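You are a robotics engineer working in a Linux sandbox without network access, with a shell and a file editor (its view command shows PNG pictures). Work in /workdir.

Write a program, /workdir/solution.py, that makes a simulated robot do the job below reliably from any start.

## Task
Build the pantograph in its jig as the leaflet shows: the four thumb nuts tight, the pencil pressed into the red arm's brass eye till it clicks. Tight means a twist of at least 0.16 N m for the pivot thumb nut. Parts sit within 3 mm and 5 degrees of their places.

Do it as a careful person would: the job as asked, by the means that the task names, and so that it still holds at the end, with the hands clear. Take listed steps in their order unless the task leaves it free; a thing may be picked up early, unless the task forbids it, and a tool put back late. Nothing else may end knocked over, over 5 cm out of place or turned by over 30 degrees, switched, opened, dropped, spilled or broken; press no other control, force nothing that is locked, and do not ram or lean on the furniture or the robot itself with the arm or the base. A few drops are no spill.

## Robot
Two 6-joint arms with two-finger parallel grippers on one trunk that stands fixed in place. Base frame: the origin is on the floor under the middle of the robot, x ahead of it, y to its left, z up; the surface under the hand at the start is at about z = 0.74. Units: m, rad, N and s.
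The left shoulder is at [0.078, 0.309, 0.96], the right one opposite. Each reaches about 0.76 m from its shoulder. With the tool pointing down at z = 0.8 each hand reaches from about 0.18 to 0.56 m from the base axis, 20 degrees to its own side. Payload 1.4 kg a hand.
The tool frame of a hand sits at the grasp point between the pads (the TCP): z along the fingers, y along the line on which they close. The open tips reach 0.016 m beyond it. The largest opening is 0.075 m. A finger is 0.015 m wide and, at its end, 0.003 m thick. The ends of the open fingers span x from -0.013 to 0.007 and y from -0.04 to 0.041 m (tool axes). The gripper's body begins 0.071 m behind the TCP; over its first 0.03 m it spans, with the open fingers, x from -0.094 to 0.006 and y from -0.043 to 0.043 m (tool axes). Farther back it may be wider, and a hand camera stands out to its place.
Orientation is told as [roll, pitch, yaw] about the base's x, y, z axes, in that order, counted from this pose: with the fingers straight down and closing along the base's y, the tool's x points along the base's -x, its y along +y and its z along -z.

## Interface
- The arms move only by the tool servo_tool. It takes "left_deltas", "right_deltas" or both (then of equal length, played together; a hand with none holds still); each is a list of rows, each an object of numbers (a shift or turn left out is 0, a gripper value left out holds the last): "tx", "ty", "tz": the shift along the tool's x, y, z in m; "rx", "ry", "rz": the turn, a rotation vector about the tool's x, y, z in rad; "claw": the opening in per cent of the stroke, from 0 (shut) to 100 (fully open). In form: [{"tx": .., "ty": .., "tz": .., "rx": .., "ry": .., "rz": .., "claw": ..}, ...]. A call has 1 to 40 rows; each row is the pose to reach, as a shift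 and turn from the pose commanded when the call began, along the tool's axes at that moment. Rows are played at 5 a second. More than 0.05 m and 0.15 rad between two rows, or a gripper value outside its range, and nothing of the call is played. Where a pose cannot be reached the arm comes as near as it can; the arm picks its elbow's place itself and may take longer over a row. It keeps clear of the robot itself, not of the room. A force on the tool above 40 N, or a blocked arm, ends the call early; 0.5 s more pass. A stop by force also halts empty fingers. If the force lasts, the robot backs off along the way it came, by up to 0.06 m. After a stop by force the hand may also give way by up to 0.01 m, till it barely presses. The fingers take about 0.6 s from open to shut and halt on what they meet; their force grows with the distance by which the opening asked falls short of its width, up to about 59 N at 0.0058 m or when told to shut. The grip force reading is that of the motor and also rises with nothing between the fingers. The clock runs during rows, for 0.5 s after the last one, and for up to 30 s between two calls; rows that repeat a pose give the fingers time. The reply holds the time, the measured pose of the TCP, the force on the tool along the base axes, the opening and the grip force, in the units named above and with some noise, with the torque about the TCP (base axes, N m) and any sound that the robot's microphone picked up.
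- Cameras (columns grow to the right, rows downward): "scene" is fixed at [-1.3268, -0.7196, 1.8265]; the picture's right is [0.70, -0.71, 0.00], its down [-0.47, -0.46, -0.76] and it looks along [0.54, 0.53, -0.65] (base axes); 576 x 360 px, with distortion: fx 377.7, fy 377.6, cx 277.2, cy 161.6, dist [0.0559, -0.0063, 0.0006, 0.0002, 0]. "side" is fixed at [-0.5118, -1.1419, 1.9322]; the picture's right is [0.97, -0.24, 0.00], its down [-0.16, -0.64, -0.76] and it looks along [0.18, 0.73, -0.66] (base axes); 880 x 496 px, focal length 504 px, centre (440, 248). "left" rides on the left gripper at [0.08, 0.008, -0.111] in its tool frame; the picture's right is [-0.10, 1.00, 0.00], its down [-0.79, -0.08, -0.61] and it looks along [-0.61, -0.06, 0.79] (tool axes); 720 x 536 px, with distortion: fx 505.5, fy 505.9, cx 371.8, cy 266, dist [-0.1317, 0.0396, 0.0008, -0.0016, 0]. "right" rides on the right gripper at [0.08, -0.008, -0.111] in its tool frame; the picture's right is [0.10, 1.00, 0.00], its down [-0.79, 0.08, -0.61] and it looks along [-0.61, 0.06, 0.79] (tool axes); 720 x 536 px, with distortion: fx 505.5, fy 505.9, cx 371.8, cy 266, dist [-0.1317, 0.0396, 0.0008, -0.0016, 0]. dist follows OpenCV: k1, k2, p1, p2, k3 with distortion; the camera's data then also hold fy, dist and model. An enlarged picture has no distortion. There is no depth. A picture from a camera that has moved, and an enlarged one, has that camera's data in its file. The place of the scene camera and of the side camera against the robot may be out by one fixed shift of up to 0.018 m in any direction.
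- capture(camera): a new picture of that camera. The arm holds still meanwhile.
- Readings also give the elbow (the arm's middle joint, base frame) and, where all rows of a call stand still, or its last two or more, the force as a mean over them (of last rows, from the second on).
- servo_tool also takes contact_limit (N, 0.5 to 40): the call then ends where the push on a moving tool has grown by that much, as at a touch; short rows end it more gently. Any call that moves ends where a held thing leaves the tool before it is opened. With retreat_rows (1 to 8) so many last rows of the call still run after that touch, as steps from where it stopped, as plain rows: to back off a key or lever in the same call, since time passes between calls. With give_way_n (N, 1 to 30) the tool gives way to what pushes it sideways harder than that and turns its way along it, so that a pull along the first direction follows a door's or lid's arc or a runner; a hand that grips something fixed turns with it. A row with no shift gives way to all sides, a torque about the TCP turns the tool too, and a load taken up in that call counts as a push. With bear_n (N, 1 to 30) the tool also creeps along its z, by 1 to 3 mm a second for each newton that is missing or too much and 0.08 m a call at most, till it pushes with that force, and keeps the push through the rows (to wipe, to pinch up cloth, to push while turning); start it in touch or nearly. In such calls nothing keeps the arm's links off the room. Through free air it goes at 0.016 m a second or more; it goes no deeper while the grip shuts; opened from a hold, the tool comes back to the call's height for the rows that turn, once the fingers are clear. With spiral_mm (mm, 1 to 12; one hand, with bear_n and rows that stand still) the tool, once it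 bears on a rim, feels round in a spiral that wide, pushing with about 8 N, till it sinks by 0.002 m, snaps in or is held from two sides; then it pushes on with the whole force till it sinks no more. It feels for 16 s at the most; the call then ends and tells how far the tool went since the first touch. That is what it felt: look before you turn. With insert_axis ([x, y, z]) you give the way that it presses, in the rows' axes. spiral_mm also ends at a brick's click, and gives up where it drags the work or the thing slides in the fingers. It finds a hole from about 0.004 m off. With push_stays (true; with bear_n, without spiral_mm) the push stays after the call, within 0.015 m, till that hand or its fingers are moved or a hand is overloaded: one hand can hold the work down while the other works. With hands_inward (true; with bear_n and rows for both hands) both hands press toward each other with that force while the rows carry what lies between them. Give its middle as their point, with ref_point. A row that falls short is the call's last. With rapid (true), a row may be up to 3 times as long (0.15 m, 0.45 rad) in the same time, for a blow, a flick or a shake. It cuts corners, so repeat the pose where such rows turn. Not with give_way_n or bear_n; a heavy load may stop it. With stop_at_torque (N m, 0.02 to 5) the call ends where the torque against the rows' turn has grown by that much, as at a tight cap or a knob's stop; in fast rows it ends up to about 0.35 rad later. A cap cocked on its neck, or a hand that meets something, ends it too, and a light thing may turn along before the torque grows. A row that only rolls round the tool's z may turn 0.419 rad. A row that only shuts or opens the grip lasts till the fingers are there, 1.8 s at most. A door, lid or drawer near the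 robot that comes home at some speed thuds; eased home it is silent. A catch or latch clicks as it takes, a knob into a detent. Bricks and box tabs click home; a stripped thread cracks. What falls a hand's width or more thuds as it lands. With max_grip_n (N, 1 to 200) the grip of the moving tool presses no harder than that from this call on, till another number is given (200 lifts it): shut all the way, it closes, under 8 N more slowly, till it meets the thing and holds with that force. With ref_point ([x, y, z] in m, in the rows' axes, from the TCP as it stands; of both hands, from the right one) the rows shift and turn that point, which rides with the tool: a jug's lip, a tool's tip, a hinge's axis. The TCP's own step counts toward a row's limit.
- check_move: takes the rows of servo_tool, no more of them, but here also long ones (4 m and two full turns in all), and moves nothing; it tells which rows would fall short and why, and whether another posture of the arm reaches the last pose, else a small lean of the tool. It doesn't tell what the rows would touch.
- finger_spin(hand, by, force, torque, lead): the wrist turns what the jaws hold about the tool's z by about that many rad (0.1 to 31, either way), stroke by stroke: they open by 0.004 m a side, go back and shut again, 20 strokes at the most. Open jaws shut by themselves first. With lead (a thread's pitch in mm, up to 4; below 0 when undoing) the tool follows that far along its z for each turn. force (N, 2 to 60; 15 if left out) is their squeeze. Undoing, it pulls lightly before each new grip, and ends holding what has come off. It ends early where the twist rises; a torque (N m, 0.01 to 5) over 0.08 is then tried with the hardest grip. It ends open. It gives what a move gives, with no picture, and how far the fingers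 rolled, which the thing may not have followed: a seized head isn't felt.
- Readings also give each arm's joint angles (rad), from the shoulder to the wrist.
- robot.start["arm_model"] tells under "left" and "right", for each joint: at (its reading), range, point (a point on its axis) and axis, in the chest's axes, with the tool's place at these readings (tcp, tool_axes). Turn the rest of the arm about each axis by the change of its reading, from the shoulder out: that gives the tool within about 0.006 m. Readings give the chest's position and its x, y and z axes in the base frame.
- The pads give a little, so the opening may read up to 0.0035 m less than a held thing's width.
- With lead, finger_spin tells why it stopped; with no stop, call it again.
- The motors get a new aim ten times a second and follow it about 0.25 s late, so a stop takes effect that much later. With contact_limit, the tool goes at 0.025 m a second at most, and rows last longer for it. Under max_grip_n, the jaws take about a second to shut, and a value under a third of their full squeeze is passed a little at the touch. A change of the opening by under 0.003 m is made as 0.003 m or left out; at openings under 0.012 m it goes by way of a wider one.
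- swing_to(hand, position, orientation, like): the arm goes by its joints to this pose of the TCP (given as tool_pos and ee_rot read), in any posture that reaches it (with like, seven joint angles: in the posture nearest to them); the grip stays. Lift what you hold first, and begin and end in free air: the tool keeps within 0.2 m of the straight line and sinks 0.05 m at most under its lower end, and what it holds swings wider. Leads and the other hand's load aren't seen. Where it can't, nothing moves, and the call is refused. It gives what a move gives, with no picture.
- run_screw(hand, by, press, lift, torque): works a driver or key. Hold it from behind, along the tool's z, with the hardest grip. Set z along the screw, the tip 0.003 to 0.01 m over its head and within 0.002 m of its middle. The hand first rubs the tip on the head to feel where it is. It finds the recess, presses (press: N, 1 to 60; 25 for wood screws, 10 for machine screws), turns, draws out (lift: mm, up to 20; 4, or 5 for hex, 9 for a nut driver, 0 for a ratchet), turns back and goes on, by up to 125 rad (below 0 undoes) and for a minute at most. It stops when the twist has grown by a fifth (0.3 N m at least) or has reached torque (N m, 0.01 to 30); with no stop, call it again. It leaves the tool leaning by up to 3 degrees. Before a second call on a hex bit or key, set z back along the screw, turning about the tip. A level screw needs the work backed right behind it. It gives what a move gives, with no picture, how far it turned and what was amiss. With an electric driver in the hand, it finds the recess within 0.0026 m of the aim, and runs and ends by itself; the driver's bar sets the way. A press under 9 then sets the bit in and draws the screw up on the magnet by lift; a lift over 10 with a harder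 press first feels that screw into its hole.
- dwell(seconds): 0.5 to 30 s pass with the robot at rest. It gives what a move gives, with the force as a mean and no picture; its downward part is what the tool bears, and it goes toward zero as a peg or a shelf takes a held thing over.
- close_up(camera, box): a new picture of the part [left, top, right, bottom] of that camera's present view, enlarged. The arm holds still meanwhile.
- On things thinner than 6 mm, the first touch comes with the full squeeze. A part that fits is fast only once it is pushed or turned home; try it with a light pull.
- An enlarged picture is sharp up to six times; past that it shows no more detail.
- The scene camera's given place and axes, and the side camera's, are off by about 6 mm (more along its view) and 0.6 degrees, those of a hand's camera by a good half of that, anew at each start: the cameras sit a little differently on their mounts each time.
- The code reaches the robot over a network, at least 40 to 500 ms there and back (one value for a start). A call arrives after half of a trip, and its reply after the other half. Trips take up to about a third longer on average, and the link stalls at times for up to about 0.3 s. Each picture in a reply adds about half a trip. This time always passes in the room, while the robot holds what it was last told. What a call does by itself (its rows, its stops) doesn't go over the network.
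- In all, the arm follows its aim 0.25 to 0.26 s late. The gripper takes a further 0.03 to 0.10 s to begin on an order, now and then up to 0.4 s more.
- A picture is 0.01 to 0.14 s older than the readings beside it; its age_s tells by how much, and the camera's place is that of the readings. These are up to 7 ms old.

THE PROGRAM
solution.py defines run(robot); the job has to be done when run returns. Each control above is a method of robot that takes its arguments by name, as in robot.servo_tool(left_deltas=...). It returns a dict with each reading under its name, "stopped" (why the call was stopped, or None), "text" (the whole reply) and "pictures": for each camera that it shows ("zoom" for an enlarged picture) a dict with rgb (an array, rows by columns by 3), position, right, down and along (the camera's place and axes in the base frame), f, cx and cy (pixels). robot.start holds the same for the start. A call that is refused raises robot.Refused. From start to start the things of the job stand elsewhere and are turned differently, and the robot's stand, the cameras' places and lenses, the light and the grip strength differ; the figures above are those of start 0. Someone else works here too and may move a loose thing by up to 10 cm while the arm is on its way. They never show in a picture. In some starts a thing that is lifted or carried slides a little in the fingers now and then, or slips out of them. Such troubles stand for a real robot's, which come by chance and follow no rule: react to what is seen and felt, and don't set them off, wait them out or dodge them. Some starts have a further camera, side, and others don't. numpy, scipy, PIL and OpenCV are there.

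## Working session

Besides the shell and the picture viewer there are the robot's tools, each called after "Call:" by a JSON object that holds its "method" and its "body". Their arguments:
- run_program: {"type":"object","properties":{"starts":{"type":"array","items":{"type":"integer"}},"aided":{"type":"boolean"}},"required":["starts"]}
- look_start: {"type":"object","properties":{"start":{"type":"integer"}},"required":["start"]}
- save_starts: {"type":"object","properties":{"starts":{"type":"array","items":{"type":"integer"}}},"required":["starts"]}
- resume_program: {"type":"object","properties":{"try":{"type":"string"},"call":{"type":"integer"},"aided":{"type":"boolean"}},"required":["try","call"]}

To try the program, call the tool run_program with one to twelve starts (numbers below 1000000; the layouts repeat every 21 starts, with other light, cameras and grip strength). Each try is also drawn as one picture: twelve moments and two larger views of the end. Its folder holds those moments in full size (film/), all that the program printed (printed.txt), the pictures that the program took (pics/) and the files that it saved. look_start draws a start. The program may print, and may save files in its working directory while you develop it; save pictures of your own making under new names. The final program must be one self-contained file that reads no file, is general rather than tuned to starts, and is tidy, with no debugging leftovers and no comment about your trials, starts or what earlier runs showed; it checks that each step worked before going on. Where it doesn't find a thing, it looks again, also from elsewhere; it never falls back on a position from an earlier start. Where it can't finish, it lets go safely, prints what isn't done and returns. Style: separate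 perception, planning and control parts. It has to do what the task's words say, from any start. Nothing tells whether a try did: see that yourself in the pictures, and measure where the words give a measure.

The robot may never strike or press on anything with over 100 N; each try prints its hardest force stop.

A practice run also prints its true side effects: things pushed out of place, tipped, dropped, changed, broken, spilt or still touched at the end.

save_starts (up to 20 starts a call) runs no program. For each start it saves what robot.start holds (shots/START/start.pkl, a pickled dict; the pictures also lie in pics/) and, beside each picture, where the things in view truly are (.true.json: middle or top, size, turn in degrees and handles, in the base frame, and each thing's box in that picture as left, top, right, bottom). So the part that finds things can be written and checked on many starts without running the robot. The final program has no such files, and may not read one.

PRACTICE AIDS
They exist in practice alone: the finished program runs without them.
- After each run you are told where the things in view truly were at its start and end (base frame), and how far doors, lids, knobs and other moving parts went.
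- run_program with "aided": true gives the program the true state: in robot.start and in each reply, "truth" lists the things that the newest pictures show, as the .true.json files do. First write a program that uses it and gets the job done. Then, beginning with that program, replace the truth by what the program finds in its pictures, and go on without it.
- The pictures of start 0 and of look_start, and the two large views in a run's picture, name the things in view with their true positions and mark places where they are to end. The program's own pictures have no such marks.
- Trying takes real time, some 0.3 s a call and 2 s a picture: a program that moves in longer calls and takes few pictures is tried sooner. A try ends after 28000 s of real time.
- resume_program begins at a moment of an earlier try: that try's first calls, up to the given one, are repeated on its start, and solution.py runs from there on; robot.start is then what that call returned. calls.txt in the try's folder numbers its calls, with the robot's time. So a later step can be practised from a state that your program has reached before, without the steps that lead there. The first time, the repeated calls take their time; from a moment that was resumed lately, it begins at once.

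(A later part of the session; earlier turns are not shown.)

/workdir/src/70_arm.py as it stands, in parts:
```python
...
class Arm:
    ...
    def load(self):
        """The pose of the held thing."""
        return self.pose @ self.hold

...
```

```bash
cd /workdir; for s in 8 10; do echo "== $s"; dev/pl 043_start$s '1,$' 130 | grep -v -E '^\[[0-9]+ [0-9]+s\]   (hold|seated|note)' | head -95; done
```

```text
== 8
[17 30s] survey
[49 108s] prepared [443.6 133.5 760. ] yaw 0 tilt 0.0 [('post hol', (0.84), 62, -20), ('tracer p', (0.68), 49, -26), ('pivot po', 
[49 108s] STEP far
[51 116s]  pick pivot post 0.71 left final 3.3 0.018  [ 393 -127  775] L41 y-30 -> [653 135 779] L41 y0
[55 125s]   measure pivot post 0.83 83 [-0.4 -0.1 -0.5] [ 396.7 -129.4  739.4] yaw 62 tilt 1.6
[75 150s]   work [228.  -12.2  -1.8] tilt 1.5 [3.0, -1.3, 8.3] 
[84 164s]   work [206.2   8.4 -10.8] tilt 0.2 [-6.3, 1.3, 6.2] 
[88 167s] STEP left
[90 173s]  pick pivot post 0.79 left final 4.2 0.006  [ 445 -233  790] L49 y-59 -> [546 222 794] L50 y30
[94 181s]   measure pivot post 0.86 81 [-0.8 -1.2  0.3] [ 446.5 -237.3  740.3] yaw -0 tilt 0.6
[107 201s]   work [120.3  78.1  -2. ] tilt 1.2 [0.3, -1.4, 6.3] 
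[120 216s]   work [ 99.3  99.4 -10.4] tilt 0.2 [-2.7, 1.3, 6.6] 
[124 219s] STEP right
[126 224s]  inspect: not seen pivot post [751.2  99.8 758.9] True
[126 224s]  pick pivot post 0.36 left final 10.5 0.006  [746 101 797] L63 y-7 -> [546  45 801] L62 y-15
[130 230s]   measure pivot post 0.69 80 [ 0.9  0.9 -0.7] [752.2 100.6 739.2] yaw 8 tilt 0.8
[146 252s]   work [ 117.3 -103.    -2.1] tilt 0.8 [-2.2, -0.3, 8.8] 
[154 265s]   work [ 98.6 -81.7  -9.4] tilt 0.2 [-1.9, 1.3, 6.6] 
[158 268s] STEP anchor
[160 272s]  inspect: not seen anchor block [378.4 -10.6 754.8] True
[160 272s]  pick anchor block 0.55 left final 2.1 0.032  [377 -10 776] L1 y-16 -> [441 313 780] L0 y0
[164 277s]   measure anchor block 0.42 120 [ 3.7 -2.7 -1.5] [382.1 -13.1 738.3] yaw 72 tilt 2.1
anchor: the anchor block is not where it was
[164 277s] REGROUP [('left', None, 0.0437)]
[165 280s] STEP anchor
[165 280s] seek [378.4 -10.6 754.8]
[169 286s]  pick anchor block 0.68 left final 2.2 0.032  [379  -9 775] L1 y-107 -> [441 313 780] L0 y0
[173 290s]   measure anchor block 0.92 119 [-0.5 -0.8 -1.9] [377.7 -12.2 737.5] yaw 72 tilt 0.3
[193 317s]   work [ 18. 196. -19.] tilt 0.6 [-2.4, 0.8, 8.3] 
[197 320s] STEP tracer
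[201 330s]  pick tracer post 0.65 right RELAY 8.0 0.018  [ 491 -266  759] L28 y33 -> [472  59 779] L28 y0
[205 338s]   measure tracer post 0.82 72 [-2.7  2.6  0.2] [ 508.3 -250.3  749. ] yaw -138 tilt 88.7
[216 354s]   work [ 23.6 -76.   10.5] tilt 89.6 [-0.9, -0.8, 3.6] 
[222 369s]  pick tracer post 0.68 left final 4.4 0.006  [446  56 777] L46 y0 -> [444 142 795] L44 y90
[226 374s]   measure tracer post 0.95 62 [-0.8  0.2 -0.3] [496.2  56.9 768.6] yaw 180 tilt 89.6
[243 398s]   work [ 9.1 -7.5 -9.3] tilt 0.6 [0.3, 0.1, 5.6] 
[247 400s] STEP yellow arm
[249 406s]  pick anchor arm 0.84 left final 2.8 0.018  [495 410 768] L20 y-24 -> [570 207 786] L20 y-40
[252 410s]   measure anchor arm 0.9 73 [-0.9  0.1  1. ] [470.7 420.7 757.1] yaw 156 tilt 0.4
[268 427s]   work [159.7  45.5  34.3] tilt 0.5 [-2.9, 1.5, 1.2] 
[273 433s] STEP lower link
[275 438s]  pick link arm 0.71 left final 3.7 0.018  [491 543 768] L28 y-24 -> [472 110 786] L28 y-40
[278 441s]   measure link arm 0.91 112 [-0.4 -0.5  0.1] [520.7 529.4 756. ] yaw 156 tilt 0.2
[289 457s]   work [ 53.4 -45.3  36.7] tilt 0.3 [-1.5, 1.1, 1.5] 
[299 468s]   work [ 52.8 -44.9  37.2] tilt 0.6 [-2.6, 1.6, 1.4] 
[308 478s]   work [ 54.7 -45.   36.8] tilt 0.5 [-1.9, 0.6, 0.9] 
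[313 484s] STEP red arm
[315 488s]  pick pencil arm 0.84 left final 5.8 0.018  [527 483 767] L46 y-24 -> [570  60 791] L46 y40
[318 493s]   measure pencil arm 1.0 63 [-1.9  0.3  0.8] [502.6 493.8 756.9] yaw 156 tilt 0.1
[338 515s]   work [160.1 -44.7  31.3] tilt 0.7 [-1.5, 0.3, 1.4] 
[343 521s] STEP upper link
[345 526s]  pick link arm 0.8 left final 3.6 0.018  [458 470 768] L28 y-24 -> [472 157 792] L28 y40
[348 530s]   measure link arm 0.96 112 [ 0.5 -1.  -0.6] [488.2 455.9 755.3] yaw 156 tilt 0.2
[362 548s]   work [52.3 45.5 36.5] tilt 0.7 [-1.8, 0.6, 2.7] 
[373 560s]   work [53.2 44.8 36.8] tilt 0.3 [-1.0, 0.0, 0.9] 
[381 569s]   work [54.3 44.8 36.3] tilt 0.2 [-2.0, 0.0, 2.1] 
[389 578s]   work [51.3 45.4 36.6] tilt 0.1 [-2.3, 1.6, 2.0] 
[398 588s]   work [53.5 46.7 36.8] tilt 0.7 [-1.0, 1.4, 2.3] 
[412 602s]   work [51.8 44.6 36.7] tilt 0.3 [-2.3, 1.8, 2.4] 
[421 612s]   work [54.9 46.6 35.8] tilt 0.1 [-0.9, 1.0, 1.8] 
[426 617s] STEP far nut
[428 623s]  pick thumb nut 0.62 left final 3.2 0.026  [ 401 -198  758] L41 y-54 -> [654 136 804] L41 y-15
[432 628s]   measure thumb nut 0.92 84 [0.4 0.7 0.5] [ 403.6 -201.1  740.5] yaw 6 tilt 0.4
[448 646s]   work [212.7   0.8  32. ] tilt 0.9 [0.7, 0.0, 2.4] 
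[452 649s]  strokes ('left', array([ 46.,  20., -52.]))
[583 978s]   twists [0.04, 0.06, 0.09, 0.07, 0.06, 0.08, 0.09, 0.07, 0.1, 0.08, 0.06, 0.11, 0.09, 0.12, 0.09, 0.09, 0.12, 0.06, 0.
[585 978s] STEP left nut
[587 984s]  pick thumb nut 0.6 right RELAY 5.8 0.026  [ 442 -285  759] L20 y3 -> [466  56 779] L20 y45
[593 999s]   measure thumb nut 0.82 77 [-1.  -0.3  0.5] [ 445.3 -285.3  740.7] yaw 2 tilt 0.5
[602 1013s]   work [ 25.2 -76.3   7.3] tilt 0.1 [-0.4, 0.2, 4.7] 
[608 1028s]  pick thumb nut 0.69 left final 2.5 0.026  [466  57 779] L19 y34 -> [546 225 805] L20 y-15
[612 1033s]   measure thumb nut 0.76 76 [-0.9 -0.2  0.4] [468.6  58.8 760.4] yaw 4 tilt 0.8
[632 1054s]   work [106.4  90.4  32.1] tilt 1.5 [-1.4, 0.0, 2.9] 
[636 1057s]  strokes ('left', array([ 20.,  43., -60.]))
[710 1296s]   twists [0.1, 0.05, 0.07, 0.08, 0.09, 0.08, 0.06, 0.08, 0.06, 0.09, 0.07, 0.07, 0.04, 0.05, 0.04, 0.04, 0.08, 0.11, 0
[712 1296s] STEP right nut
[716 1308s]  pick thumb nut 0.74 right final 7.0 0.026  [ 711 -104  758] L50 y6 -> [547  42 804] L50 y30
[720 1313s]   measure thumb nut 0.93 86 [-0.2  0.4 -0.3] [ 716.1 -102.6  739.8] yaw 5 tilt 0.1
[738 1332s]   work [106.9 -89.5  38.1] tilt 0.4 [0.4, 0.3, 5.0] 
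[745 1340s]   work [106.8 -89.8  38.1] tilt 0.3 [0.5, -0.3, 4.9] 
[753 1348s]   work [108.1 -90.2  37.4] tilt 0.3 [-0.3, -1.4, 5.2] 
[762 1358s]   work [105.3 -90.5  37.9] tilt 0.5 [-2.5, -1.4, 5.7] 
[768 1365s]   work [107.  -88.6  37.8] tilt 0.4 [-2.6, -2.3, 5.5] 
[776 1374s]   work [107.1 -91.1  37.4] tilt 0.4 [-1.3, -0.3, 4.3] 
[784 1382s]   work [108.2 -88.4  37.3] tilt 0.7 [-1.2, -0.5, 5.3] 
[793 1392s]   work [103.9 -92.7  32.7] tilt 0.8 [-1.7, -1.1, 4.4] 
[797 1395s]  strokes ('left', array([ 35.,  23., -80.]))
[887 1658s]   twists [0.05, 0.06, 0.08, 0.02, 0.1, 0.08, 0.05, 0.1, 0.1, 0.07, 0.1, 0.05, 0.07, 0.05, 0.06, 0.01, 0.04, 0.07, 0.02
[889 1658s] STEP tracer nut
[893 1670s]  inspect: not seen thumb nut [ 755.8 -297.5  749.2] True
[893 1670s]  drag thumb nut right [ 752 -293  767] L45 y51 [-41.4  28.1  -0. ]
[896 1676s]   measure thumb nut 0.8 79 [2.1 2.5 0.3] [ 758.  -295.1  740.3] yaw 0 tilt 0.6
[905 1690s]  inspect: not seen thumb nut [ 716.8 -266.9  749.5] False
[905 1690s] seek [ 716.8 -266.9  749.5]
[909 1699s]  inspect: not seen thumb nut [ 748.5 -295.7  749.2] True
== 10
[17 30s] survey
[67 152s] prepared [393.4  26.6 760. ] yaw 1 tilt 0.0 [('post hol', (0.85), 57, -30), ('pencil i', (0.79), 43, -28), ('anchor b', 
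[67 152s] STEP far
[71 161s]  pick pivot post 0.82 right final 3.6 0.006  [ 517 -228  790] L42 y37 -> [604  29 794] L41 y31
[75 169s]   measure pivot post 0.83 81 [ 1.5  1.9 -1.9] [ 523.8 -222.8  737.9] yaw 6 tilt 0.3
[93 193s]   work [223.4  10.9 -10.1] tilt 0.3 [2.7, 2.3, 6.2] 
[97 196s] STEP left
[99 202s]  pick pivot post 0.82 right final 3.3 0.006  [ 427 -367  791] L35 y-42 -> [495 116 795] L35 y46
[103 207s]   measure pivot post 0.87 77 [ 2.  -0.9 -2.1] [ 432.1 -372.2  737.9] yaw 4 tilt 0.5
[120 232s]   work [121.4 104.4  -2.8] tilt 1.8 [2.1, 2.0, 6.2] 
[127 244s]   work [ 98.3  81.4 -12.6] tilt 0.3 [-0.1, -0.4, 6.5] 
[131 247s] STEP right
[133 253s]  pick pivot post 0.64 right final 7.8 0.006  [ 784 -363  797] L62 y-4 -> [498 -62 801] L62 y16
[137 257s]   measure pivot post 0.76 59 [ 2.7 -0.7 -2.2] [ 791.2 -364.7  737.4] yaw 68 tilt 0.4
right: the fingers closed to 0.0000 m on the pivot post
[143 264s] REGROUP [('right', None, 0.0)]
[144 267s] STEP right
[146 271s]  inspect: not seen pivot post [ 791.1 -364.7  756.4] False
[146 271s]  pick pivot post 0.81 right final 4.8 0.006  [ 708 -339  757] L46 y-28 -> [503 -69 795] L44 y-89
[150 276s]   measure pivot post 0.96 68 [-2.4 -0.9 -1.5] [ 750.8 -363.5  747.8] yaw 168 tilt 89.1
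[170 305s]   work [121.  -75.7  -0.9] tilt 1.9 [0.2, 1.1, 6.8] 
[184 323s]   work [101.4 -97.4   1.5] tilt 1.4 [-3.7, -1.6, 7.8] 
[192 336s]   work [ 93.1 -75.5  -2.3] tilt 1.7 [-3.6, 0.9, 7.4] 
[202 350s]   work [119.2 -96.2   3.3] tilt 1.7 [3.0, -1.0, 8.4] 
[211 364s]   work [120.5 -74.9  -1.6] tilt 2.1 [2.4, 0.3, 7.0] 
[220 377s]   work [ 97.5 -97.   -4.9] tilt 0.9 [-1.7, -0.8, 6.6] 
right: the pivot post does not go into its socket
[221 380s] REGROUP [('right', 'pivot post', 0.0037)]
[227 395s]   work [ 22.3 -78.5  27. ] tilt 1.1 [-2.0, -1.9, 2.8] 
[229 397s] STEP right
[231 403s]  inspect: not seen pivot post [417.7 -51.4 779. ] False
[231 403s]  pick pivot post 0.76 right RELAY 7.6 0.018  [421 -72 779] L1 y82 -> [425 -45 779] L0 y31
[235 410s]   measure pivot post 0.8 81 [-0.1  1.1 -1.9] [424.1 -50.3 767.1] yaw 15 tilt 90.3
[245 425s]   work [ 24.6 -73.8   8.6] tilt 89.9 [1.0, 0.0, 1.6] 
[251 442s]  pick pivot post 0.7 left final 4.5 0.006  [402 -59 779] L41 y-148 -> [493 -61 790] L48 y1
[255 448s]   measure pivot post 0.71 75 [ 0.1 -0.2  0.7] [440.6 -34.6 769.3] yaw 7 tilt 90.9
[273 476s]   work [113.4 -97.9  -8.1] tilt 0.6 [0.2, -0.2, 4.1] 
[277 479s] STEP anchor
[281 491s]  pick anchor block 0.66 right final 3.7 0.006  [ 344 -312  787] L35 y53 -> [386 203 792] L35 y46
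[285 496s]   measure anchor block 0.47 149 [0.2 0.2 0.4] [ 346.6 -307.1  739.8] yaw 8 tilt 0.4
anchor: the anchor block is not where it was
[285 496s] REGROUP [('right', None, 0.0184)]
[286 499s] STEP anchor
[286 499s] seek [ 346.6 -307.4  754.4]
[290 508s]  pick anchor block 0.71 right final 3.8 0.032  [ 347 -304  775] L40 y-82 -> [389 202 779] L41 y91
[294 514s]   measure anchor block 0.76 120 [ 0.7  0.1 -0.4] [ 349.1 -308.   739.4] yaw 8 tilt 0.8
[311 542s]   work [ 16.9 195.3 -17.1] tilt 0.4 [1.7, 0.0, 10.0] 
[315 546s] STEP tracer
[317 551s]  inspect: not seen tracer post [690.5  39.4 748.9] True
[317 551s]  drag tracer post left [689  46 770] L52 y10 [-13.8  48.1  -0. ]
[322 568s]   measure tracer post 0.81 74 [ 1.1  1.4 -0.7] [677.2  28.4 748.3] yaw -141 tilt 91.1
[332 586s]  inspect: not seen tracer post [678.   88.7 748. ] False
[332 586s]  drag tracer post left [689  45 770] L52 y10 [-13.7  48.1  -0. ]
[335 592s]   measure tracer post 0.72 75 [ 0.1  0.2 -0.8] [676.8  26.2 747.7] yaw -155 tilt 90.9
[344 608s]  inspect: not seen tracer post [677.6  86.6 747.4] False
[344 608s]  drag tracer post left [689  45 770] L52 y10 [-13.7  48.1  -0. ]
[347 614s]   measure tracer post 0.73 75 [ 1.4  1.1 -0. ] [677.6  27.1 748.5] yaw -158 tilt 90.8
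[355 629s]  inspect: not seen tracer post [678.4  87.5 748.2] False
[355 629s]  drag tracer post left [689  45 770] L52 y10 [-13.7  48.1  -0. ]
[358 634s]   measure tracer post 0.67 75 [2.1 0.7 1. ] [678.6  26.9 749.5] yaw -158 tilt 90.8
[367 651s]  inspect: not seen tracer post [679.3  87.3 749.2] False
[367 651s]  drag tracer post left [689  45 770] L52 y10 [-13.7  48.1  -0. ]
[370 657s]   measure tracer post 0.65 75 [2.7 0.8 1.2] [678.9  27.  749.9] yaw -172 tilt 90.6
[378 672s]  inspect: not seen tracer post [679.6  87.4 749.7] False
[378 672s]  drag tracer post left [689  45 770] L52 y10 [-13.7  48.1  -0. ]
[381 678s]   measure tracer post 0.72 60 [1.2 0.4 0.5] [678.   26.5 749. ] yaw -164 tilt 90.4
[391 696s]  inspect: not seen tracer post [678.7  86.9 748.9] False
[391 696s]  drag tracer post left [689  45 770] L52 y10 [-13.7  48.1  -0. ]
[394 701s]   measure tracer post 0.68 75 [2.5 1.  0.9] [678.3  27.7 749.8] yaw -165 tilt 91.0
[403 718s]  inspect: not seen tracer post [679.2  87.9 749.4] False
[403 718s]  drag tracer post left [689  45 770] L52 y10 [-13.7  48.1  -0. ]
[406 723s]   measure tracer post 0.63 63 [1.8 0.1 0.9] [678.3  26.1 749.3] yaw -162 tilt 90.6
tracer: the tracer post cannot be brought to its place
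[415 736s] REGROUP [('left', None, 0.0)]
[416 738s] STEP tracer
[418 744s]  inspect: not seen tracer post [679.   86.5 749.2] False
[418 744s]  drag tracer post left [683  38 769] L45 y68 [-13.7  48.1  -0. ]
[421 751s]   measure tracer post 0.77 74 [1.7 1.2 0.7] [677.9  27.6 749.3] yaw -174 tilt 91.0
[431 770s]  inspect: not seen tracer post [678.6  87.9 749. ] False
[431 770s]  drag tracer post left [675  51 771] L45 y-72 [ 0.4 50.  -0. ]
[434 776s]   measure tracer post 0.62 85 [-0.3 -0.7  0.4] [665.4  40.4 749.2] yaw -61 tilt 90.5
[443 793s]  inspect: not seen tracer post [680.2 102.7 749.1] False
[443 793s]  drag tracer post left [674  52 771] L45 y-72 [ 0.3 50.  -0. ]
[446 799s]   measure tracer post 0.49 85 [-0.3 -1.  -0.3] [663.5  42.5 748.7] yaw -110 tilt 90.7
tracer: the tracer post is not where it was
[446 799s] REGROUP [('left', None, 0.0)]
[447 802s] STEP tracer
[447 802s] seek [678.9  55.  749. ]
[451 809s]  drag tracer post left [674  52 771] L35 y83 [-14.5  47.9  -0. ]
[454 818s]   measure tracer post 0.85 80 [1.6 0.9 0.8] [665.5  44.  749.6] yaw -86 tilt 90.3
[465 838s]  inspect: not seen tracer post [666.4 103.1 749.5] False
[465 838s] seek [666.4 103.1 749.5]
[469 847s]  inspect: not seen tracer post [665.7  88.9 748.8] True
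[469 847s]  pick tracer post 0.53 left RELAY 13.2 0.045 rough [665  91 757] L44 y9 -> [411  97 777] L46 y31
[473 854s]   measure tracer post 0.21 66 [21.3  4.2 -0.7] [672.3  81.1 748.4] yaw 156 tilt 90.6
```

```bash
cd /workdir; ls dev; cat dev/lay.py | head -60; ls shots | head -30
```

```text
an1.py
an2.py
an3.py
b1.py
b2.py
base0.py
body.pkl
build.py
cal1.pkl
cal1.py
cal2.py
cal3.py
cal4.py
cal5.py
d1.py
d2.py
d3.py
dbg.py
dims.py
f1.py
f2.py
f3.py
f4.py
feas.py
geo.py
h.py
j1.py
j2.py
j3.py
jig1.pkl
jigfit0.py
jigfit1.py
k0.py
k1.py
kin0.py
lay.py
lg.py
lib.py
n1.py
n2.py
p1.py
panto.py
pd.py
pl
q1.py
q2.py
rp.py
rp2.py
s1.py
stiff.py
survey.pkl
t1.py
t2.py
t3.py
t4.py
t5.py
t6.py
t7.py
t8.py
v1.py
world.py
x_nuts.py
import json,pickle,numpy as np
for s in range(21):
    T={}
    import glob
    seen=[]
    for f in glob.glob(f'shots/{s}/pics/*.true.json'):
        for x in json.load(open(f))['things']:
            if not any(x['centre']==y['centre'] and x['name']==y['name'] for y in seen): seen.append(x)
    g=lambda n:' '.join(f"({x['centre'][0]*100:.0f},{x['centre'][1]*100:.0f}"+(f" L{x['yaw']:.0f}" if x['tilt']>3 else '')+')' for x in seen if x['name']==n)
    a=[x for x in seen if x['name']=='anchor arm'][0]
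    print(s,'P',g('pivot post'),'T',g('tracer post'),'A',g('anchor block'),'N',g('pivot thumb nut'),'pen',g('pantograph pencil'),'Y',g('anchor arm'),a['yaw'])
0
1
10
11
12
13
14
15
16
17
18
19
2
20
21
22
23
24
3
4
5
6
7
8
9
```

```bash
cd /workdir; python dev/lay.py; cat dev/world.py | head -80; cat dev/feas.py
```

```text
0 P (66,-38) (45,-11 L30) (62,2) T (40,-34 L-14) A (29,-43) N (62,-25) (61,-31) (32,-31) (27,-16) pen (38,-45) Y (43,28) 168.0
1 P (66,-7) (40,-28) (64,-43) T (33,-35 L130) A (62,-21) N (37,-33) (30,-42) (51,-21) (73,-31) pen (46,-43) Y (41,33) 166.0
2 P (76,-7) (65,-7) (59,-12) T (42,-20 L96) A (40,-28) N (34,5) (68,-26) (35,-16) (34,-4) pen (49,-32) Y (47,42) 156.0
3 P (41,-38) (72,-29) (38,-33 L-22) T (44,-25 L122) A (33,14) N (43,-19) (42,-28) (35,-25) (62,-37) pen (48,-35) Y (44,36) 180.0
4 P (72,-39) (58,-26) (45,-27) T (75,-22 L-165) A (81,-27) N (74,-44) (45,-48) (49,-33) (37,-6) pen (43,-41) Y (56,26) 179.0
5 P (28,-41) (40,-29) (42,-33) T (54,-24 L91) A (35,-32) N (29,-33) (27,-7) (44,-47) (66,-29) pen (52,-47) Y (55,26) -166.0
6 P (70,-7) (74,-4 L62) (42,-25) T (63,-21 L74) A (74,-34) N (59,-38) (40,-43) (39,-19) (37,-31) pen (52,-40) Y (56,30) 180.0
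7 P (36,-39) (36,-30) (68,-27) T (69,-36 L-59) A (49,-45) N (30,-37) (31,-28) (61,-44) (40,-28) pen (42,-45) Y (39,28) 167.0
8 P (39,-13) (44,-24) (75,10) T (48,-27 L35) A (38,-1) N (71,-11) (75,-30) (40,-20) pen (60,-31) Y (47,42) 156.0
9 P (61,-38) (41,-36) (60,-27) T (63,-10 L140) A (68,-41) N (36,-33) (54,-27) (50,-45) (30,-29) pen (35,-42) Y (56,25) 176.0
10 P (78,-37) (52,-22) (42,-37) T (70,4 L-76) A (34,-30) N (67,-15) (37,-38) (34,-14) (35,-25) pen (42,-28) Y (52,32) -165.0
11 P (64,-31) (55,-30) (61,-35) T (40,-41 L107) A (38,-34) N (65,-11) (31,-42) (66,-46) (45,-31) pen (41,-52) Y (46,21) -165.0
12 P (77,-31) (38,-32) (48,-48) T (45,-42 L22) A (33,-4) N (74,-24) (33,-36) (36,-27) (36,-45) pen (43,-48) Y (47,27) 169.0
13 P (30,21) (32,-3) (44,-2) T (62,13 L130) A (29,3) N (27,-5) (37,-3) (50,-1) (64,-4) pen (40,-10) Y (49,49) 180.0
14 P (57,-17 L-6) (65,-6) (47,-30) T (45,-21 L-156) A (65,-35) N (40,-31) (32,-18) (46,-18) (44,-36) pen (57,-37) Y (46,37) 155.0
15 P (59,-32) (52,-12) (43,-22) T (51,-16 L-19) A (38,2) N (62,-12) (39,-14) (38,-32) (47,-16) pen (50,-26) Y (49,42) -158.0
16 P (70,-23) (37,-28) (45,-20) T (49,-33 L33) A (33,3) N (43,-35) (35,-37) (36,-23) (56,-34) pen (44,-28) Y (55,40) -151.0
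17 P (68,1) (63,38 L-85) (41,-10) T (29,10 L172) A (32,4) N (41,3) (45,8) (63,18) (52,-13) pen (33,-4) Y (39,63) -170.0
18 P (66,-33) (41,-20 L-7) (69,7) T (60,-18 L158) A (34,-3) N (38,-21) (42,-28) (50,-36) (47,-25) pen (56,-36) Y (50,38) 173.0
19 P (48,-29 L143) (38,-41) (44,-32) T (44,-27 L-165) A (76,-30) N (36,-29) (35,-16) (35,-37) (46,-29) pen (45,-41) Y (40,29) 156.0
20 P (57,-44) (66,-36) (36,-41) T (31,-31 L-28) A (64,-22) N (52,-41) (46,-28) (54,-20) (32,-9) pen (46,-40) Y (50,30) 180.0
exec(open('/workdir/dev/h.py').read())
JIGS=[(.342,-.02),(.342,.03),(.392,.13),(.392,.08),(.442,-.02),(.342,-.02),(.442,.03),(.342,-.02),(.442,.13),(.342,-.02),(.392,.03),(.342,-.07),(.392,-.02),(.342,.23),(.392,.08),(.442,.13),(.392,.08),(.342,.33),(.392,.08),(.392,-.02),(.392,.03)]
NAMES={'pivot thumb nut':'thumb nut','pantograph pencil':'pencil in stand'}
def world(s,axis=0):
    n,w=pickle.load(open('/workdir/runs/021_start1/ck_prep.pkl','rb')); S=w.scene
    for a in w.arms: a.calibration=Calibration(a.chain,a.calibration.mount)
    S.jig=pose((*JIGS[s],0.76)); S.things=[Thing('post holder',pose((JIGS[s][0]+0.173,JIGS[s][1]-0.335,0.74),rz(np.pi/2)))]
    S.seen_white[:]=False
    for x in truth(s):
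        k=NAMES.get(x['name'],x['name'])
        if k not in STOCK or k=='post holder': continue
        R=rz(np.radians(x['yaw']+(axis if x['tilt']>45 else 0)))@ry(np.pi/2*(x['tilt']>45))
        mid=SHAPES['pencil' if k=='pencil in stand' else k].middle
        S.things.append(Thing(k,pose(np.array(x['centre'])-R@mid,R)))
    return w
exec(open('/workdir/dev/world.py').read())
for s in map(int,sys.argv[1:]):
  for axis in (0,45,90):
    w=world(s,axis); S=w.scene; out=[]
    for a in w.arms: a.troubles=[]
    for group in LEAFLET[:2]:
        for step in group:
            kind='pencil in stand' if step.kind=='pencil' else step.kind
            goal=S.jig@step.place
            ms=[(plan_move(S,w.arms,t,goal),t) for t in S.loose(kind)]
            if not ms: continue
            m,t=min(ms,key=lambda x:x[0].cost if x[0] else 1e9); txt=''
            for k in range(5):
                if m and m.cost<AWKWARD: break
                d=plan_drag(S,w.arms,t)
                if not d: break
                txt+=f'D{d.arm.name[0]}{np.round(d.way[:2]*100)}'; t.pose=shifted(t.pose,d.way); m=plan_move(S,w.arms,t,goal)
            if txt or not m or m.cost>9.5: out.append(f'{step.name[:8]}:{txt}'+(f'{m.arm.name[0]}{"" if m.final else "R"}{"a" if m.grasp.rough else ""}{m.cost:.0f}' if m else f'NONE{np.round(t.middle[:2]*100)}'))
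            t.pose=goal; t.seat=step.name
    print(s,axis,' '.join(out),flush=True)
```

```bash
cd /workdir; ls runs/043_start2 | head -30; ls runs/043_start2/pics | head -8; ls runs/043_start2/pics | wc -l; head -c 700 runs/043_start2/pics/001_*.json; echo; python - <<'E'
import pickle,collections
L=pickle.load(open('/workdir/runs/043_start2/log.pkl','rb'))
print(collections.Counter(l[1] for l in L)); print([ (l[0],l[1]) for l in L[:8]])
E
cat dev/dbg.py; cat dev/rp2.py | head -40; df -h /workdir | tail -1
```

```text
calls.txt
ck_144.pkl
ck_168.pkl
ck_177.pkl
ck_183.pkl
ck_249.pkl
ck_252.pkl
ck_67.pkl
film
film.png
log.pkl
o
pics
printed.txt
solution.py
000_left.json
000_left.png
000_right.json
000_right.png
000_scene.json
000_scene.png
000_side.json
000_side.png
164

Counter({'servo_tool': 170, 'capture': 56, 'close_up': 22, 'swing_to': 9})
[(1, 'servo_tool'), (2, 'servo_tool'), (3, 'swing_to'), (4, 'servo_tool'), (5, 'capture'), (6, 'servo_tool'), (7, 'capture'), (8, 'servo_tool')]
import pickle, json, glob, time, sys, os
np.set_printoptions(precision=1,suppress=True,linewidth=170)
def draw(pic,items,name=None,k=1,mask=True,crop=None):
    im=pic.rgb[...,::-1].copy()
    if mask:
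        c,_=cv2.findContours(pic.hidden,cv2.RETR_LIST,cv2.CHAIN_APPROX_NONE); cv2.drawContours(im,c,-1,(255,0,255),1)
    im=cv2.resize(im,None,fx=k,fy=k,interpolation=cv2.INTER_CUBIC)
    for pts,col in items:
        for u,v in (pic.project(pts)+.5)*k-.5:
            if abs(u)<9000 and abs(v)<9000: cv2.circle(im,(int(u*16),int(v*16)),16,col,-1,cv2.LINE_AA,4)
    if crop is not None:
        u,v=(pic.project(crop[0])*k).astype(int); w=crop[1]; im=np.pad(im,((w,w),(w,w),(0,0))); u=np.clip(u,0,im.shape[1]-2*w); v=np.clip(v,0,im.shape[0]-2*w); im=im[v:v+2*w,u:u+2*w]
    im=im[::-1,::-1].copy()
    if name: cv2.imwrite(name,im)
    return im
def shown(pic,shape,T): return apply(T,shape.edges(apply(inv(T),pic.eye)).point)
def montage(ims,n,name):
    h=max(i.shape[0] for i in ims); w=max(i.shape[1] for i in ims)
    ims=[np.pad(i,((0,h-i.shape[0]),(0,w-i.shape[1]),(0,0))) for i in ims]
    while len(ims)%n: ims.append(ims[0]*0)
    cv2.imwrite(name,np.vstack([np.hstack(ims[i:i+n]) for i in range(0,len(ims),n)]))
def truth(s):
    seen=[]
    for f in glob.glob(f'/workdir/shots/{s}/pics/*.true.json'):
        for x in json.load(open(f))['things']:
            if not any(x['centre']==y['centre'] and x['name']==y['name'] for y in seen): seen.append(x)
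    return seen
exec(open('/workdir/dev/h.py').read())
for ck in ('021_start1/ck_prep','021_start1/ck_right','021_start1/ck_tracer','021_start1/ck_lower_link','023_start1/ck_upper_link','031_start1/ck_on_far_nut'):
    n,w=pickle.load(open(f'runs/{ck}.pkl','rb'))
    for a in w.arms: print(ck,a.name,mm(a.q).round(),'aim-q',mm(a.aim-a.q).round(),mm(a.lead(a.q,1)).round(),mm(a.lead(a.q,-1)).round())
for d in ('021_start1','023_start1','031_start1'):
    for n,nm,kw,r in pickle.load(open(f'runs/{d}/log.pkl','rb')):
        e=[l for l in r.get('text','').split('\n') if 'reach' in l]
        if e: print(d,n,len(kw.get('left_deltas',kw.get('right_deltas',[]))),e)
/dev/vda        252G  4.6G   77G   6% /head: cannot open 'runs/043_start2/pics/001_*.json' for reading: No such file or directory
```

```bash
cd /workdir; cat src/40_parts.py src/30_vision.py
```

```text
# ----------------------------------------------------------------------------
# Perception: finding loose things by their colours and outlines
# ----------------------------------------------------------------------------

# Limits on the logarithms of a pixel's light, red, blue (each over green) and cyan (blue over red),
# all against the table's. A material may have several sets of limits.
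MATERIALS = {
    "black": ({"light": (-9, -0.25), "red": (0.09, 0.38), "blue": (-0.05, 0.4)},
              {"light": (-9, -0.62), "red": (0.01, 0.54), "blue": (-0.22, 0.4), "cyan": (-9, 0.08)}),
    "white": ({"light": (-0.4, 9), "red": (0.1, 0.37), "blue": (-0.04, 0.4)},),
    "steel": ({"light": (-0.6, 9), "red": (0.08, 0.38), "blue": (-0.05, 0.4)},),
    "teal": ({"light": (-9, 0.3), "cyan": (0.075, 0.7), "red": (-0.7, 0.05), "blue": (-0.06, 0.28)},),
    "blue": ({"red": (-0.9, 0.12), "blue": (0.28, 9)},),
    "red": ({"red": (0.6, 9), "blue": (-0.09, 0.4)},),
    "yellow": ({"light": (0, 9), "red": (0.08, 0.5), "blue": (-9, -0.24)},),
    "gold": ({"red": (0.1, 1.0), "blue": (-9, -0.45)}, {"red": (0.08, 0.42), "blue": (-9, -0.27)}),
    "brown": ({"light": (-9, 0.2), "red": (0.47, 0.85), "blue": (-0.55, -0.08)},),
    "wood": ({"light": (-0.4, 9), "red": (0.15, 0.52), "blue": (-0.27, -0.04)},),
    "table": ({"light": (-0.7, 9), "red": (-0.08, 0.09), "blue": (-0.14, 0.14), "cyan": (-0.2, 0.1)},),
}
USUAL_TABLE = np.array([115, 148, 125])
Finding = namedtuple("Finding", "kind pose score")
Match = namedtuple("Match", "gain cover pose")


def table_colour(picture):
    colours = picture.smooth[::4, ::4][picture.hidden[::4, ::4] == 0]
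    red, green, blue = colours.T
    table = colours[(green > 1.1 * red) & (green > 1.02 * blue) & (blue > 0.85 * red) & (green > 50)]
    return np.median(table, 0) if len(table) > 600 else None


class Materials(dict):
    """For each material, how well each pixel fits it: from 0 to 1, and 0 where hidden."""

    def __init__(self, picture, table):
        red, green, blue = np.log((picture.smooth + 4) / (table + 4)).astype(np.float32).transpose(2, 0, 1)
        glare = np.clip((picture.smooth[..., 1] - 215) / 40, 0, 1)
        self.channels = {"light": green, "red": red - green, "blue": (blue - green) * (1 + 0.7 * glare), "cyan": blue - red}
        self.visible = (picture.hidden == 0).astype(np.float32)

    def __missing__(self, stuff):
        fits = [np.minimum.reduce([np.minimum(self.channels[name] - low, high - self.channels[name])
                                   / (0.25 if name == "light" else 0.06) for name, (low, high) in limits.items()])
                for limits in MATERIALS[stuff]]
        self[stuff] = np.clip(0.5 + np.maximum.reduce(fits), 0, 1) * self.visible
        return self[stuff]


def window(image, low, high):
    """A part of an image, with zeros beyond its border."""
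    return cv2.warpAffine(image, np.array([[1.0, 0, -low[0]], [0, 1, -low[1]]]), tuple(map(int, high - low)),
                          flags=cv2.INTER_NEAREST)


def match_outline(picture, materials, shape, T, reach=0):
    """How well a shape covers its materials, at the best shift within reach pixels, and its pose there."""
    pieces = [(piece.stuff, piece.solid.at(T)) for piece in shape.pieces if piece.solid]
    middle = pieces[0][1].middle
    rim = int(np.clip(0.004 * picture.scale(middle), 3, 14))
    at = np.clip(picture.project(apply(T, shape.corners)), -300, 1000)
    low, high = at.min(0).astype(int) - rim - 1, at.max(0).astype(int) + rim + 2
    labels = np.zeros((high - low)[::-1], np.uint8)
    stuffs = list(dict.fromkeys(stuff for stuff, _ in pieces))
    for stuff, solid in sorted(pieces, key=lambda piece: -norm(piece[1].middle - picture.eye)):
        outline = cv2.convexHull(((picture.project(solid.corners) - low) * 4).round().astype(np.int32))
        cv2.fillConvexPoly(labels, outline, 1 + stuffs.index(stuff), shift=2)
    gain = 0
    ground = np.maximum(*(window(materials[stuff], low - reach, high + reach) for stuff in ("table", "wood")))
    for label, stuff in enumerate(stuffs, 1):
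        inside = (labels == label).astype(np.float32)
        around = cv2.dilate(inside, np.ones((2 * rim + 1, 2 * rim + 1), np.uint8)) * (labels == 0)
        image = window(materials[stuff], low - reach, high + reach)
        gain += (cv2.matchTemplate(image, inside - 0.4 * around, cv2.TM_CCORR)
                 - 0.5 * cv2.matchTemplate(ground * (1 - image), inside, cv2.TM_CCORR))
    _, best, _, place = cv2.minMaxLoc(gain)
    point = picture.on_level(picture.project(middle) + place - reach, middle[2])[0]
    return Match(best, best / (1 + np.count_nonzero(labels)), shifted(T, point - middle))


def surrounded(picture, materials, centre, radius, stuff):
    """The share of a material on a visible circle of pixels."""
    pixels = centre + radius * ring_edges(0, 1, 48).point[:, :2]
    shown = picture.shows(pixels)
    return picture.sample(materials[stuff], pixels)[shown].sum() / max(shown.sum(), 20)


@functools.cache
def resting_poses(kind):
    """The ways in which a thing may rest on a floor at z = 0, with its main piece over the origin."""
    steps = np.arange(24) * np.pi / 12
    turns = [rz(a) for a in steps[:{"thumb nut": 1, "pencil": 0, "post holder": 12}.get(kind, 6)]]
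    tilts = {"pivot post": (1.57, 1.05), "tracer post": (1.57, 1.05), "anchor block": (1.57,), "pencil": (1.75, 1.35)}
    turns += [rz(a) @ ry(tilt) for a in steps for tilt in tilts.get(kind, ())]
    shape = SHAPES[kind]
    return [pose(-R @ shape.solids[0].middle * (1, 1, 0) - Z * (shape.corners @ R[2]).min(), R) for R in turns]


def in_own_axes(T, shift, turn, about):
    """The covariance of T's twist, from deviations in the base's axes at one of its points."""
    carry = adjoint(inv(T) @ pose(apply(T, about)))
    return carry @ spread(shift, turn) @ carry.T


def refine(picture, shape, T, reach, rise=0.0004, tilt=0.03):
    covariance = in_own_axes(T, (0.01, 0.01, rise), (tilt, tilt, 0.2), shape.solids[0].middle)
    return fit_edges([(picture, shape.edges)], T, covariance, narrowing(reach, 3 * shape.roughness * picture.scale(T[:3, 3])))


def blobs(mask):
    mask = cv2.morphologyEx(mask.astype(np.uint8), cv2.MORPH_OPEN, np.ones((3, 3), np.uint8))
    count, labels, stats, centres = cv2.connectedComponentsWithStats(mask)
    return [(labels == k, stats[k], centres[k]) for k in np.argsort(-stats[:, 4])[:40] if k and stats[k, 4] > 40]


def rate(picture, materials, kind, fit):
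    """How much a fitted pose explains, and how far it can be believed."""
    shape = SHAPES[kind]
    shown = picture.shows(picture.project(apply(fit.pose, shape.corners))).mean()
    rare = 0.3 < fit.pose[2, 2] < 0.9 or (kind == "anchor block" and fit.pose[2, 2] < 0.9)
    match = match_outline(picture, materials, shape, fit.pose, 1)
    return (match.gain * (0.5 + fit.support) * (0.85 if rare else 1),
            Finding(kind, fit.pose, min(0.6 * match.cover + 0.4 * fit.support * shown, 0.25 + fit.support)))


def best_pose(picture, materials, kind, pixel, floor, reach):
    """Tries all ways of resting for a thing whose main piece shows near a pixel."""
    shape, matches = SHAPES[kind], []
    for rest in resting_poses(kind):
        point = picture.on_level(pixel, floor + apply(rest, shape.solids[0].middle)[2])[0]
        matches.append(match_outline(picture, materials, shape, shifted(rest, (*point[:2], floor)), reach))
    matches.sort(key=lambda match: -match.gain)
    if matches[0].cover < 0.3:
        return None
    tried = matches[:2]
    for tilted in (lambda T: T[2, 2] > 0.9, lambda T: abs(T[2, 2]) < 0.3):
        tried += [m for m in matches[2:] if tilted(m.pose) and m.gain > 0.75 * matches[0].gain][:1]
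    scale = picture.scale(matches[0].pose[:3, 3])
    fits = [refine(picture, shape, m.pose, max(3, 0.0025 * scale), tilt=0.02 if m.pose[2, 2] > 0.9 else 0.08) for m in tried]
    return max((rate(picture, materials, kind, fit) for fit in fits), key=lambda rated: rated[0])[1]


def find_compact(picture, materials, kind, floor_at, known=()):
    """Finds things of a kind that is about as long as wide. floor_at maps a pixel to the floor under it."""
    shape, found = SHAPES[kind], []
    main = shape.solids[0]
    explained = np.zeros_like(picture.hidden)
    for solid in known:
        picture.paint(explained, solid.corners, 2)
    for _ in range(3):
        before = len(found)
        for _, (_, _, width, height, area), centre in blobs((materials[shape.pieces[0].stuff] > 0.5) & (explained == 0)):
            floor, ground = floor_at(centre)
            size = picture.scale(picture.on_level(centre, floor)[0]) * main.radius
            if not 0.4 < area / size ** 2 < 9 or max(width, height) > 8 * size:
                continue
            ground = "brown" if kind == "pencil in stand" else ground
            if ground is None or surrounded(picture, materials, centre, max(width, height) / 2 + 0.3 * size, ground) < 0.2:
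                continue
            reach = int(max(0.5 * size, max(width, height) / 2 - 0.5 * size))
            finding = best_pose(picture, materials, kind, centre, floor, reach)
            if finding and finding.score > 0.6:
                found.append(finding)
                picture.paint(explained, apply(finding.pose, shape.corners), 3)
        if len(found) == before:
            break
    return found


def find_bars(picture, materials, kind, top):
    """Finds the arms of a kind whose top faces lie about at a given height."""
    shape, found = SHAPES[kind], []
    stuff, half = materials[shape.pieces[0].stuff], shape.pieces[0].half[0]
    for mask, _, _ in blobs(stuff > 0.5)[:4]:
        points = picture.on_level(np.argwhere(mask)[::7, ::-1], top - 0.001)
        middle = np.median(points, 0)
        for _ in range(3):
            _, sizes, axes = np.linalg.svd(points - points.mean(0), full_matrices=False)
            aside = abs((points - middle) @ axes[1])
            points, middle = points[aside <= max(0.013, np.median(aside))], points.mean(0)
        length, width = sizes[:2] / np.sqrt(len(points))
        if length < 0.014 or not 0.003 < width < 0.009:
            continue
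        axis = -axes[0] * np.sign(axes[0, 0])
        along = np.arange(-0.35, 0.35, 0.002)
        pixels = picture.project(middle + axis * along[:, None, None] + axes[1] * np.array([-0.0055, 0.0055])[:, None])
        profile = (2 * picture.sample(stuff, pixels).max(1) - 1) * picture.shows(pixels).all(1)
        apart = abs(along - along[:, None])
        score = (np.where(apart < half, 1, -1.0 * (apart < half + 0.02)) * profile).sum(1)
        best = score.argmax()
        if (score > score[best] - 1.5).sum() > 8 or score[best] < 22:
            continue
        T = pose((middle + axis * along[best]) * (1, 1, 0) + Z * (top - ARM_THICKNESS), rz(heading(axis)))
        fit = refine(picture, shape, T, 0.003 * picture.scale(middle), tilt=0.01)
        if fit.support > 0.7:
            T = fit.pose
            if kind == "pencil arm":
                ends = apply(T, [[(side * PITCH, y, ARM_THICKNESS) for y in (-0.006, 0.006)] for side in (1, -1)])
                red = (2 * picture.sample(stuff, picture.project(ends)).mean(1) - 1) * picture.shows(picture.project(ends)).all(1)
                T = T @ pose(R=rz(np.pi * (red[0] > red[1] + 0.5)))
            found.append(Finding(kind, T, fit.support * min(1.0, 0.5 + score[best] * 0.0006 / half)))
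    return found


def find_things(picture, materials, floor_at, kinds, ignored=()):
    """Finds things of some kinds. Large ones come first, as their colours also fit smaller ones."""
    found = []
    for kind in BARS + ("post holder", "pencil in stand", "anchor block", "tracer post", "pivot post", "thumb nut", "pencil"):
        if kind in kinds or kind == "anchor arm":
            known = [solid for finding in found for solid in SHAPES[finding.kind].at(finding.pose)
                     if finding.kind != "post holder"] + list(ignored)
            found += (find_bars(picture, materials, kind, REST_TOP + ARM_THICKNESS) if kind in BARS
                      else find_compact(picture, materials, kind, floor_at, known))
    return found
# ----------------------------------------------------------------------------
# Perception: pictures, and the fitting of edge models to them
# ----------------------------------------------------------------------------

Fit = namedtuple("Fit", "pose information support count")


def reported_pose(data):
    u, _, vt = np.linalg.svd(np.stack([data["right"], data["down"], data["along"]], 1))
    return pose(data["position"], u @ vt)


class Picture:
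    """One picture, with its lens, its camera's pose and what hides parts of it."""

    def __init__(self, data, camera):
        self.rgb, self.pose = np.asarray(data["rgb"]), camera
        self.height, self.width = self.rgb.shape[:2]
        self.f = np.array([data["f"], data.get("fy", data["f"])])
        self.centre = np.array([data["cx"], data["cy"]]) - 0.5
        self.dist = np.array(data.get("dist", np.zeros(5)), float)
        self.smooth = cv2.GaussianBlur(self.rgb.astype(np.float32), (0, 0), 0.8)
        self.hidden = np.zeros((self.height, self.width), np.uint8)
        self.blockers = []

    @property
    def eye(self):
        return self.pose[:3, 3]

    def project(self, points):
        p = (np.asarray(points, float) - self.eye) @ self.pose[:3, :3]
        xy = p[..., :2] / np.maximum(p[..., 2:], 1e-3)
        x, y = xy[..., 0], xy[..., 1]
        r2 = np.minimum(x * x + y * y, 1.5)
        k1, k2, p1, p2, k3 = self.dist
        gain = 1 + r2 * (k1 + r2 * (k2 + r2 * k3))
        near = r2 < 1.5
        bent = np.stack([x * gain + near * (2 * p1 * x * y + p2 * (r2 + 2 * x * x)),
                         y * gain + near * (2 * p2 * x * y + p1 * (r2 + 2 * y * y))], -1)
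        return self.centre + self.f * bent

    def rays(self, pixels):
        K = np.array([[self.f[0], 0, self.centre[0]], [0, self.f[1], self.centre[1]], [0, 0, 1]])
        xy = cv2.undistortPointsIter(np.array(pixels, float).reshape(-1, 1, 2), K, self.dist,
                                     None, None, (3, 30, 1e-8)).reshape(-1, 2)
        return unit(np.c_[xy, np.ones(len(xy))]) @ self.pose[:3, :3].T

    def on_level(self, pixels, z):
        rays = self.rays(pixels)
        return self.eye + rays * ((z - self.eye[2]) / np.minimum(rays[:, 2], -1e-3))[:, None]

    def scale(self, point):
        """Pixels per metre at a point."""
        return self.f[0] / max((point - self.eye) @ self.pose[:3, 2], 0.02)

    def shows(self, pixels, border=2):
        at = np.round(np.clip(pixels, -9, 9999)).astype(int)
        u, v = at[..., 0], at[..., 1]
        inside = (u >= border) & (v >= border) & (u < self.width - border) & (v < self.height - border)
        return inside & (self.hidden[np.clip(v, 0, self.height - 1), np.clip(u, 0, self.width - 1)] == 0)

    def sees(self, points):
        seen = self.shows(self.project(points))
        for solid in self.blockers:
            seen &= ~solid.hides(points, self.eye, -0.0003)
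        return seen

    def sample(self, image, pixels):
        at = np.asarray(pixels, np.float32).reshape(len(pixels), -1, 2)
        found = cv2.remap(image, at[..., 0], at[..., 1], cv2.INTER_LINEAR, borderMode=cv2.BORDER_REPLICATE)
        return found.reshape(np.shape(pixels)[:-1] + image.shape[2:])

    def colours(self, pixels):
        return self.sample(self.smooth, pixels)

    def paint(self, mask, points, grow=0):
        """Fills the convex outline of some points in a mask."""
        ahead = (points - self.eye) @ self.pose[:3, 2] > 0.005
        if ahead.sum() >= 3:
            outline = cv2.convexHull(np.clip(self.project(points[ahead]), -4000, 4000).astype(np.float32))
            outline = np.round(outline * 4).astype(np.int32)
            cv2.fillConvexPoly(mask, outline, 1, shift=2)
            if grow >= 1:
                cv2.polylines(mask, [outline], True, 1, int(2 * grow), shift=2)
        return mask

    def without(self, solids=(), grow=3, blockers=()):
        """A copy in which the outlines of some solids are hidden, and all that lies behind the blockers."""
        other = copy.copy(self)
        other.hidden, other.blockers = self.hidden.copy(), self.blockers + list(blockers)
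        for solid in solids:
            other.paint(other.hidden, solid.corners, grow)
        return other


def seek_edges(picture, edges, T, reach):
    """Looks across each model edge for the picture's edge, up to reach pixels away."""
    edges = some(edges, picture.sees(apply(T, edges.point)))
    placed = moved(edges, T)
    at = picture.project(placed.point)
    along = unit(picture.project(placed.point + placed.tangent * 1e-4) - at)
    normal = np.c_[-along[:, 1], along[:, 0]]
    inward = picture.project(placed.point + placed.inward * 1e-4) - at
    normal *= np.where((normal * inward).sum(1) < 0, -1, 1)[:, None]
    keep = picture.shows(at + 2 * normal) & picture.shows(at - 2 * normal)
    if not keep.any():
        return np.zeros((0, 3)), np.zeros((0, 2)), np.zeros((0, 2)), np.zeros(0)
    at, normal, along, colour = at[keep], normal[keep], along[keep], edges.colour[keep]
    steps = np.arange(-reach - 2, reach + 2.01, 0.5)
    track = at[:, None] + normal[:, None] * steps[:, None]
    values = sum(picture.colours(track + k * along[:, None]) for k in (-1, 0, 1)) / 3
    slope = np.gradient(values, 0.5, axis=1) / np.sqrt(values.mean(2, keepdims=True) + 10)
    strength = np.where(colour.any(1)[:, None], np.einsum("nsc,nc->ns", slope, colour), np.linalg.norm(slope, axis=2))
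    strength *= picture.shows(track, 0)
    peak = np.zeros(strength.shape, bool)
    peak[:, 2:-2] = (strength[:, 2:-2] >= strength[:, 1:-3]) & (strength[:, 2:-2] > strength[:, 3:-1])
    merit = np.sqrt(np.maximum(strength, 0)) * peak * np.exp(-0.6 * (steps / reach) ** 2)
    best, rows = merit.argmax(1), np.arange(len(at))
    top = strength[rows, best] * peak[rows, best]
    mass = np.maximum(strength - 0.6 * top[:, None], 0) * (abs(steps - steps[best, None]) <= 1.5)
    offset = (mass * steps).sum(1) / (mass.sum(1) + 1e-9)
    return edges.point[keep], at + normal * offset[:, None], normal, np.clip((top - 0.15) / 0.35, 0, 1)


def fit_edges(views, T, covariance, reaches, prior=None, noise=0.5, swell=0.0001):
    """Fits one pose to views: pairs of a picture and a model that maps the eye to its visible edges.

    All edges may seem to lie too far in or out together, by about swell.
    """
    prior = T if prior is None else prior
    stiffness = np.linalg.inv(covariance)
    information, support, count = np.zeros((6, 6)), 0.0, 0
    for reach in reaches:
        found = [seek_edges(picture, model(apply(inv(T), picture.eye)), T, reach) for picture, model in views]
        count = sum(len(f[0]) for f in found)
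        if count < 6:
            return Fit(prior, np.zeros((6, 6)), 0.0, count)
        for tolerance in (0.6, 0.35, 0.25):
            rows, misses, weights, swellings = [], [], [], []
            for (picture, _), (points, pixels, normal, weight) in zip(views, found):
                at = picture.project(apply(T, points) + np.vstack([0 * X, T[:3, :3].T * 1e-5])[:, None])
                slope = ((at[1:] - at[0]) * normal).sum(2).T / 1e-5
                rows.append(np.c_[slope, np.cross(points, slope)])
                misses.append(((pixels - at[0]) * normal).sum(1))
                weights.append(weight)
                swellings.append(np.linalg.norm(slope, axis=1) * swell)
            J, miss, weight, swelling = map(np.concatenate, (rows, misses, weights, swellings))
            limit = max(reach * tolerance, 0.5)
            trust = weight / (1 + (miss / limit) ** 2) ** 2 / max(noise, reach / 4) ** 2
            shared = trust * swelling
            weighted = J.T * trust - np.outer(J.T @ shared, shared) / (1 + shared @ swelling)
            information = weighted @ J
            step = np.linalg.solve(information + stiffness, weighted @ miss - stiffness @ to_twist(inv(prior) @ T))
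            T = T @ from_twist(step)
        support = float(np.mean((weight > 0.3) & (abs(miss - J @ step) < max(1.0, reach / 3))))
    return Fit(T, information, support, count)


def narrowing(first, last=2):
    """Search reaches from first down to last pixels."""
    last = float(np.clip(last, 2, 20))
    first = float(np.clip(first, last, 50))
    return [int(round(r)) for r in np.geomspace(first, last, 2 + int(np.log(first / last) / 0.45))]
```

```bash
cd /workdir; ls runs/043_start2/pics | grep png | sed -n 5,16p | tr '\n' ' '; cat runs/043_start2/pics/$(ls runs/043_start2/pics | grep json | sed -n 6p) | tr -d ' \n' | cut -c1-600; echo; python - <<'E'
import pickle,collections
L=pickle.load(open('/workdir/runs/043_start2/log.pkl','rb'))
print([ l[0] for l in L if l[1] in('capture','close_up')][:12]); print(L[4][3].keys())
E
head -8 runs/043_start2/calls.txt | cut -c1-150; ls shots/2 shots/2/pics
```

```text
006_left.png 009_left.png 011_left.png 016_right.png 019_right.png 022_right.png 024_right.png 027_right.png 030_right.png 033_right.png 039_left.png 042_left.png {"position":[0.3569,0.1963,1.0124],"right":[-0.2108,0.9769,0.0363],"down":[0.8217,0.1568,0.5478],"along":[0.5295,0.1453,-0.8358],"f":505.5,"cx":371.8,"cy":266.0,"fy":505.9,"dist":[-0.1317,0.0396,0.0008,-0.0016,0],"model":"radial","age_s":0.075}

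[5, 7, 9, 13, 15, 17, 19, 21, 23, 25, 29, 31]
dict_keys(['stopped', 'text', 'taken'])
1 2.3 s servo_tool
2 5.0 s servo_tool
3 6.0 s swing_to
4 9.0 s servo_tool
5 9.3 s capture
6 12.8 s servo_tool
7 13.1 s capture
8 17.0 s servo_tool
shots/2:
pics
start.pkl

shots/2/pics:
000_left.json
000_left.png
000_left.true.json
000_right.json
000_right.png
000_right.true.json
000_scene.json
000_scene.png
000_scene.true.json
000_side.json
000_side.png
000_side.true.json
```

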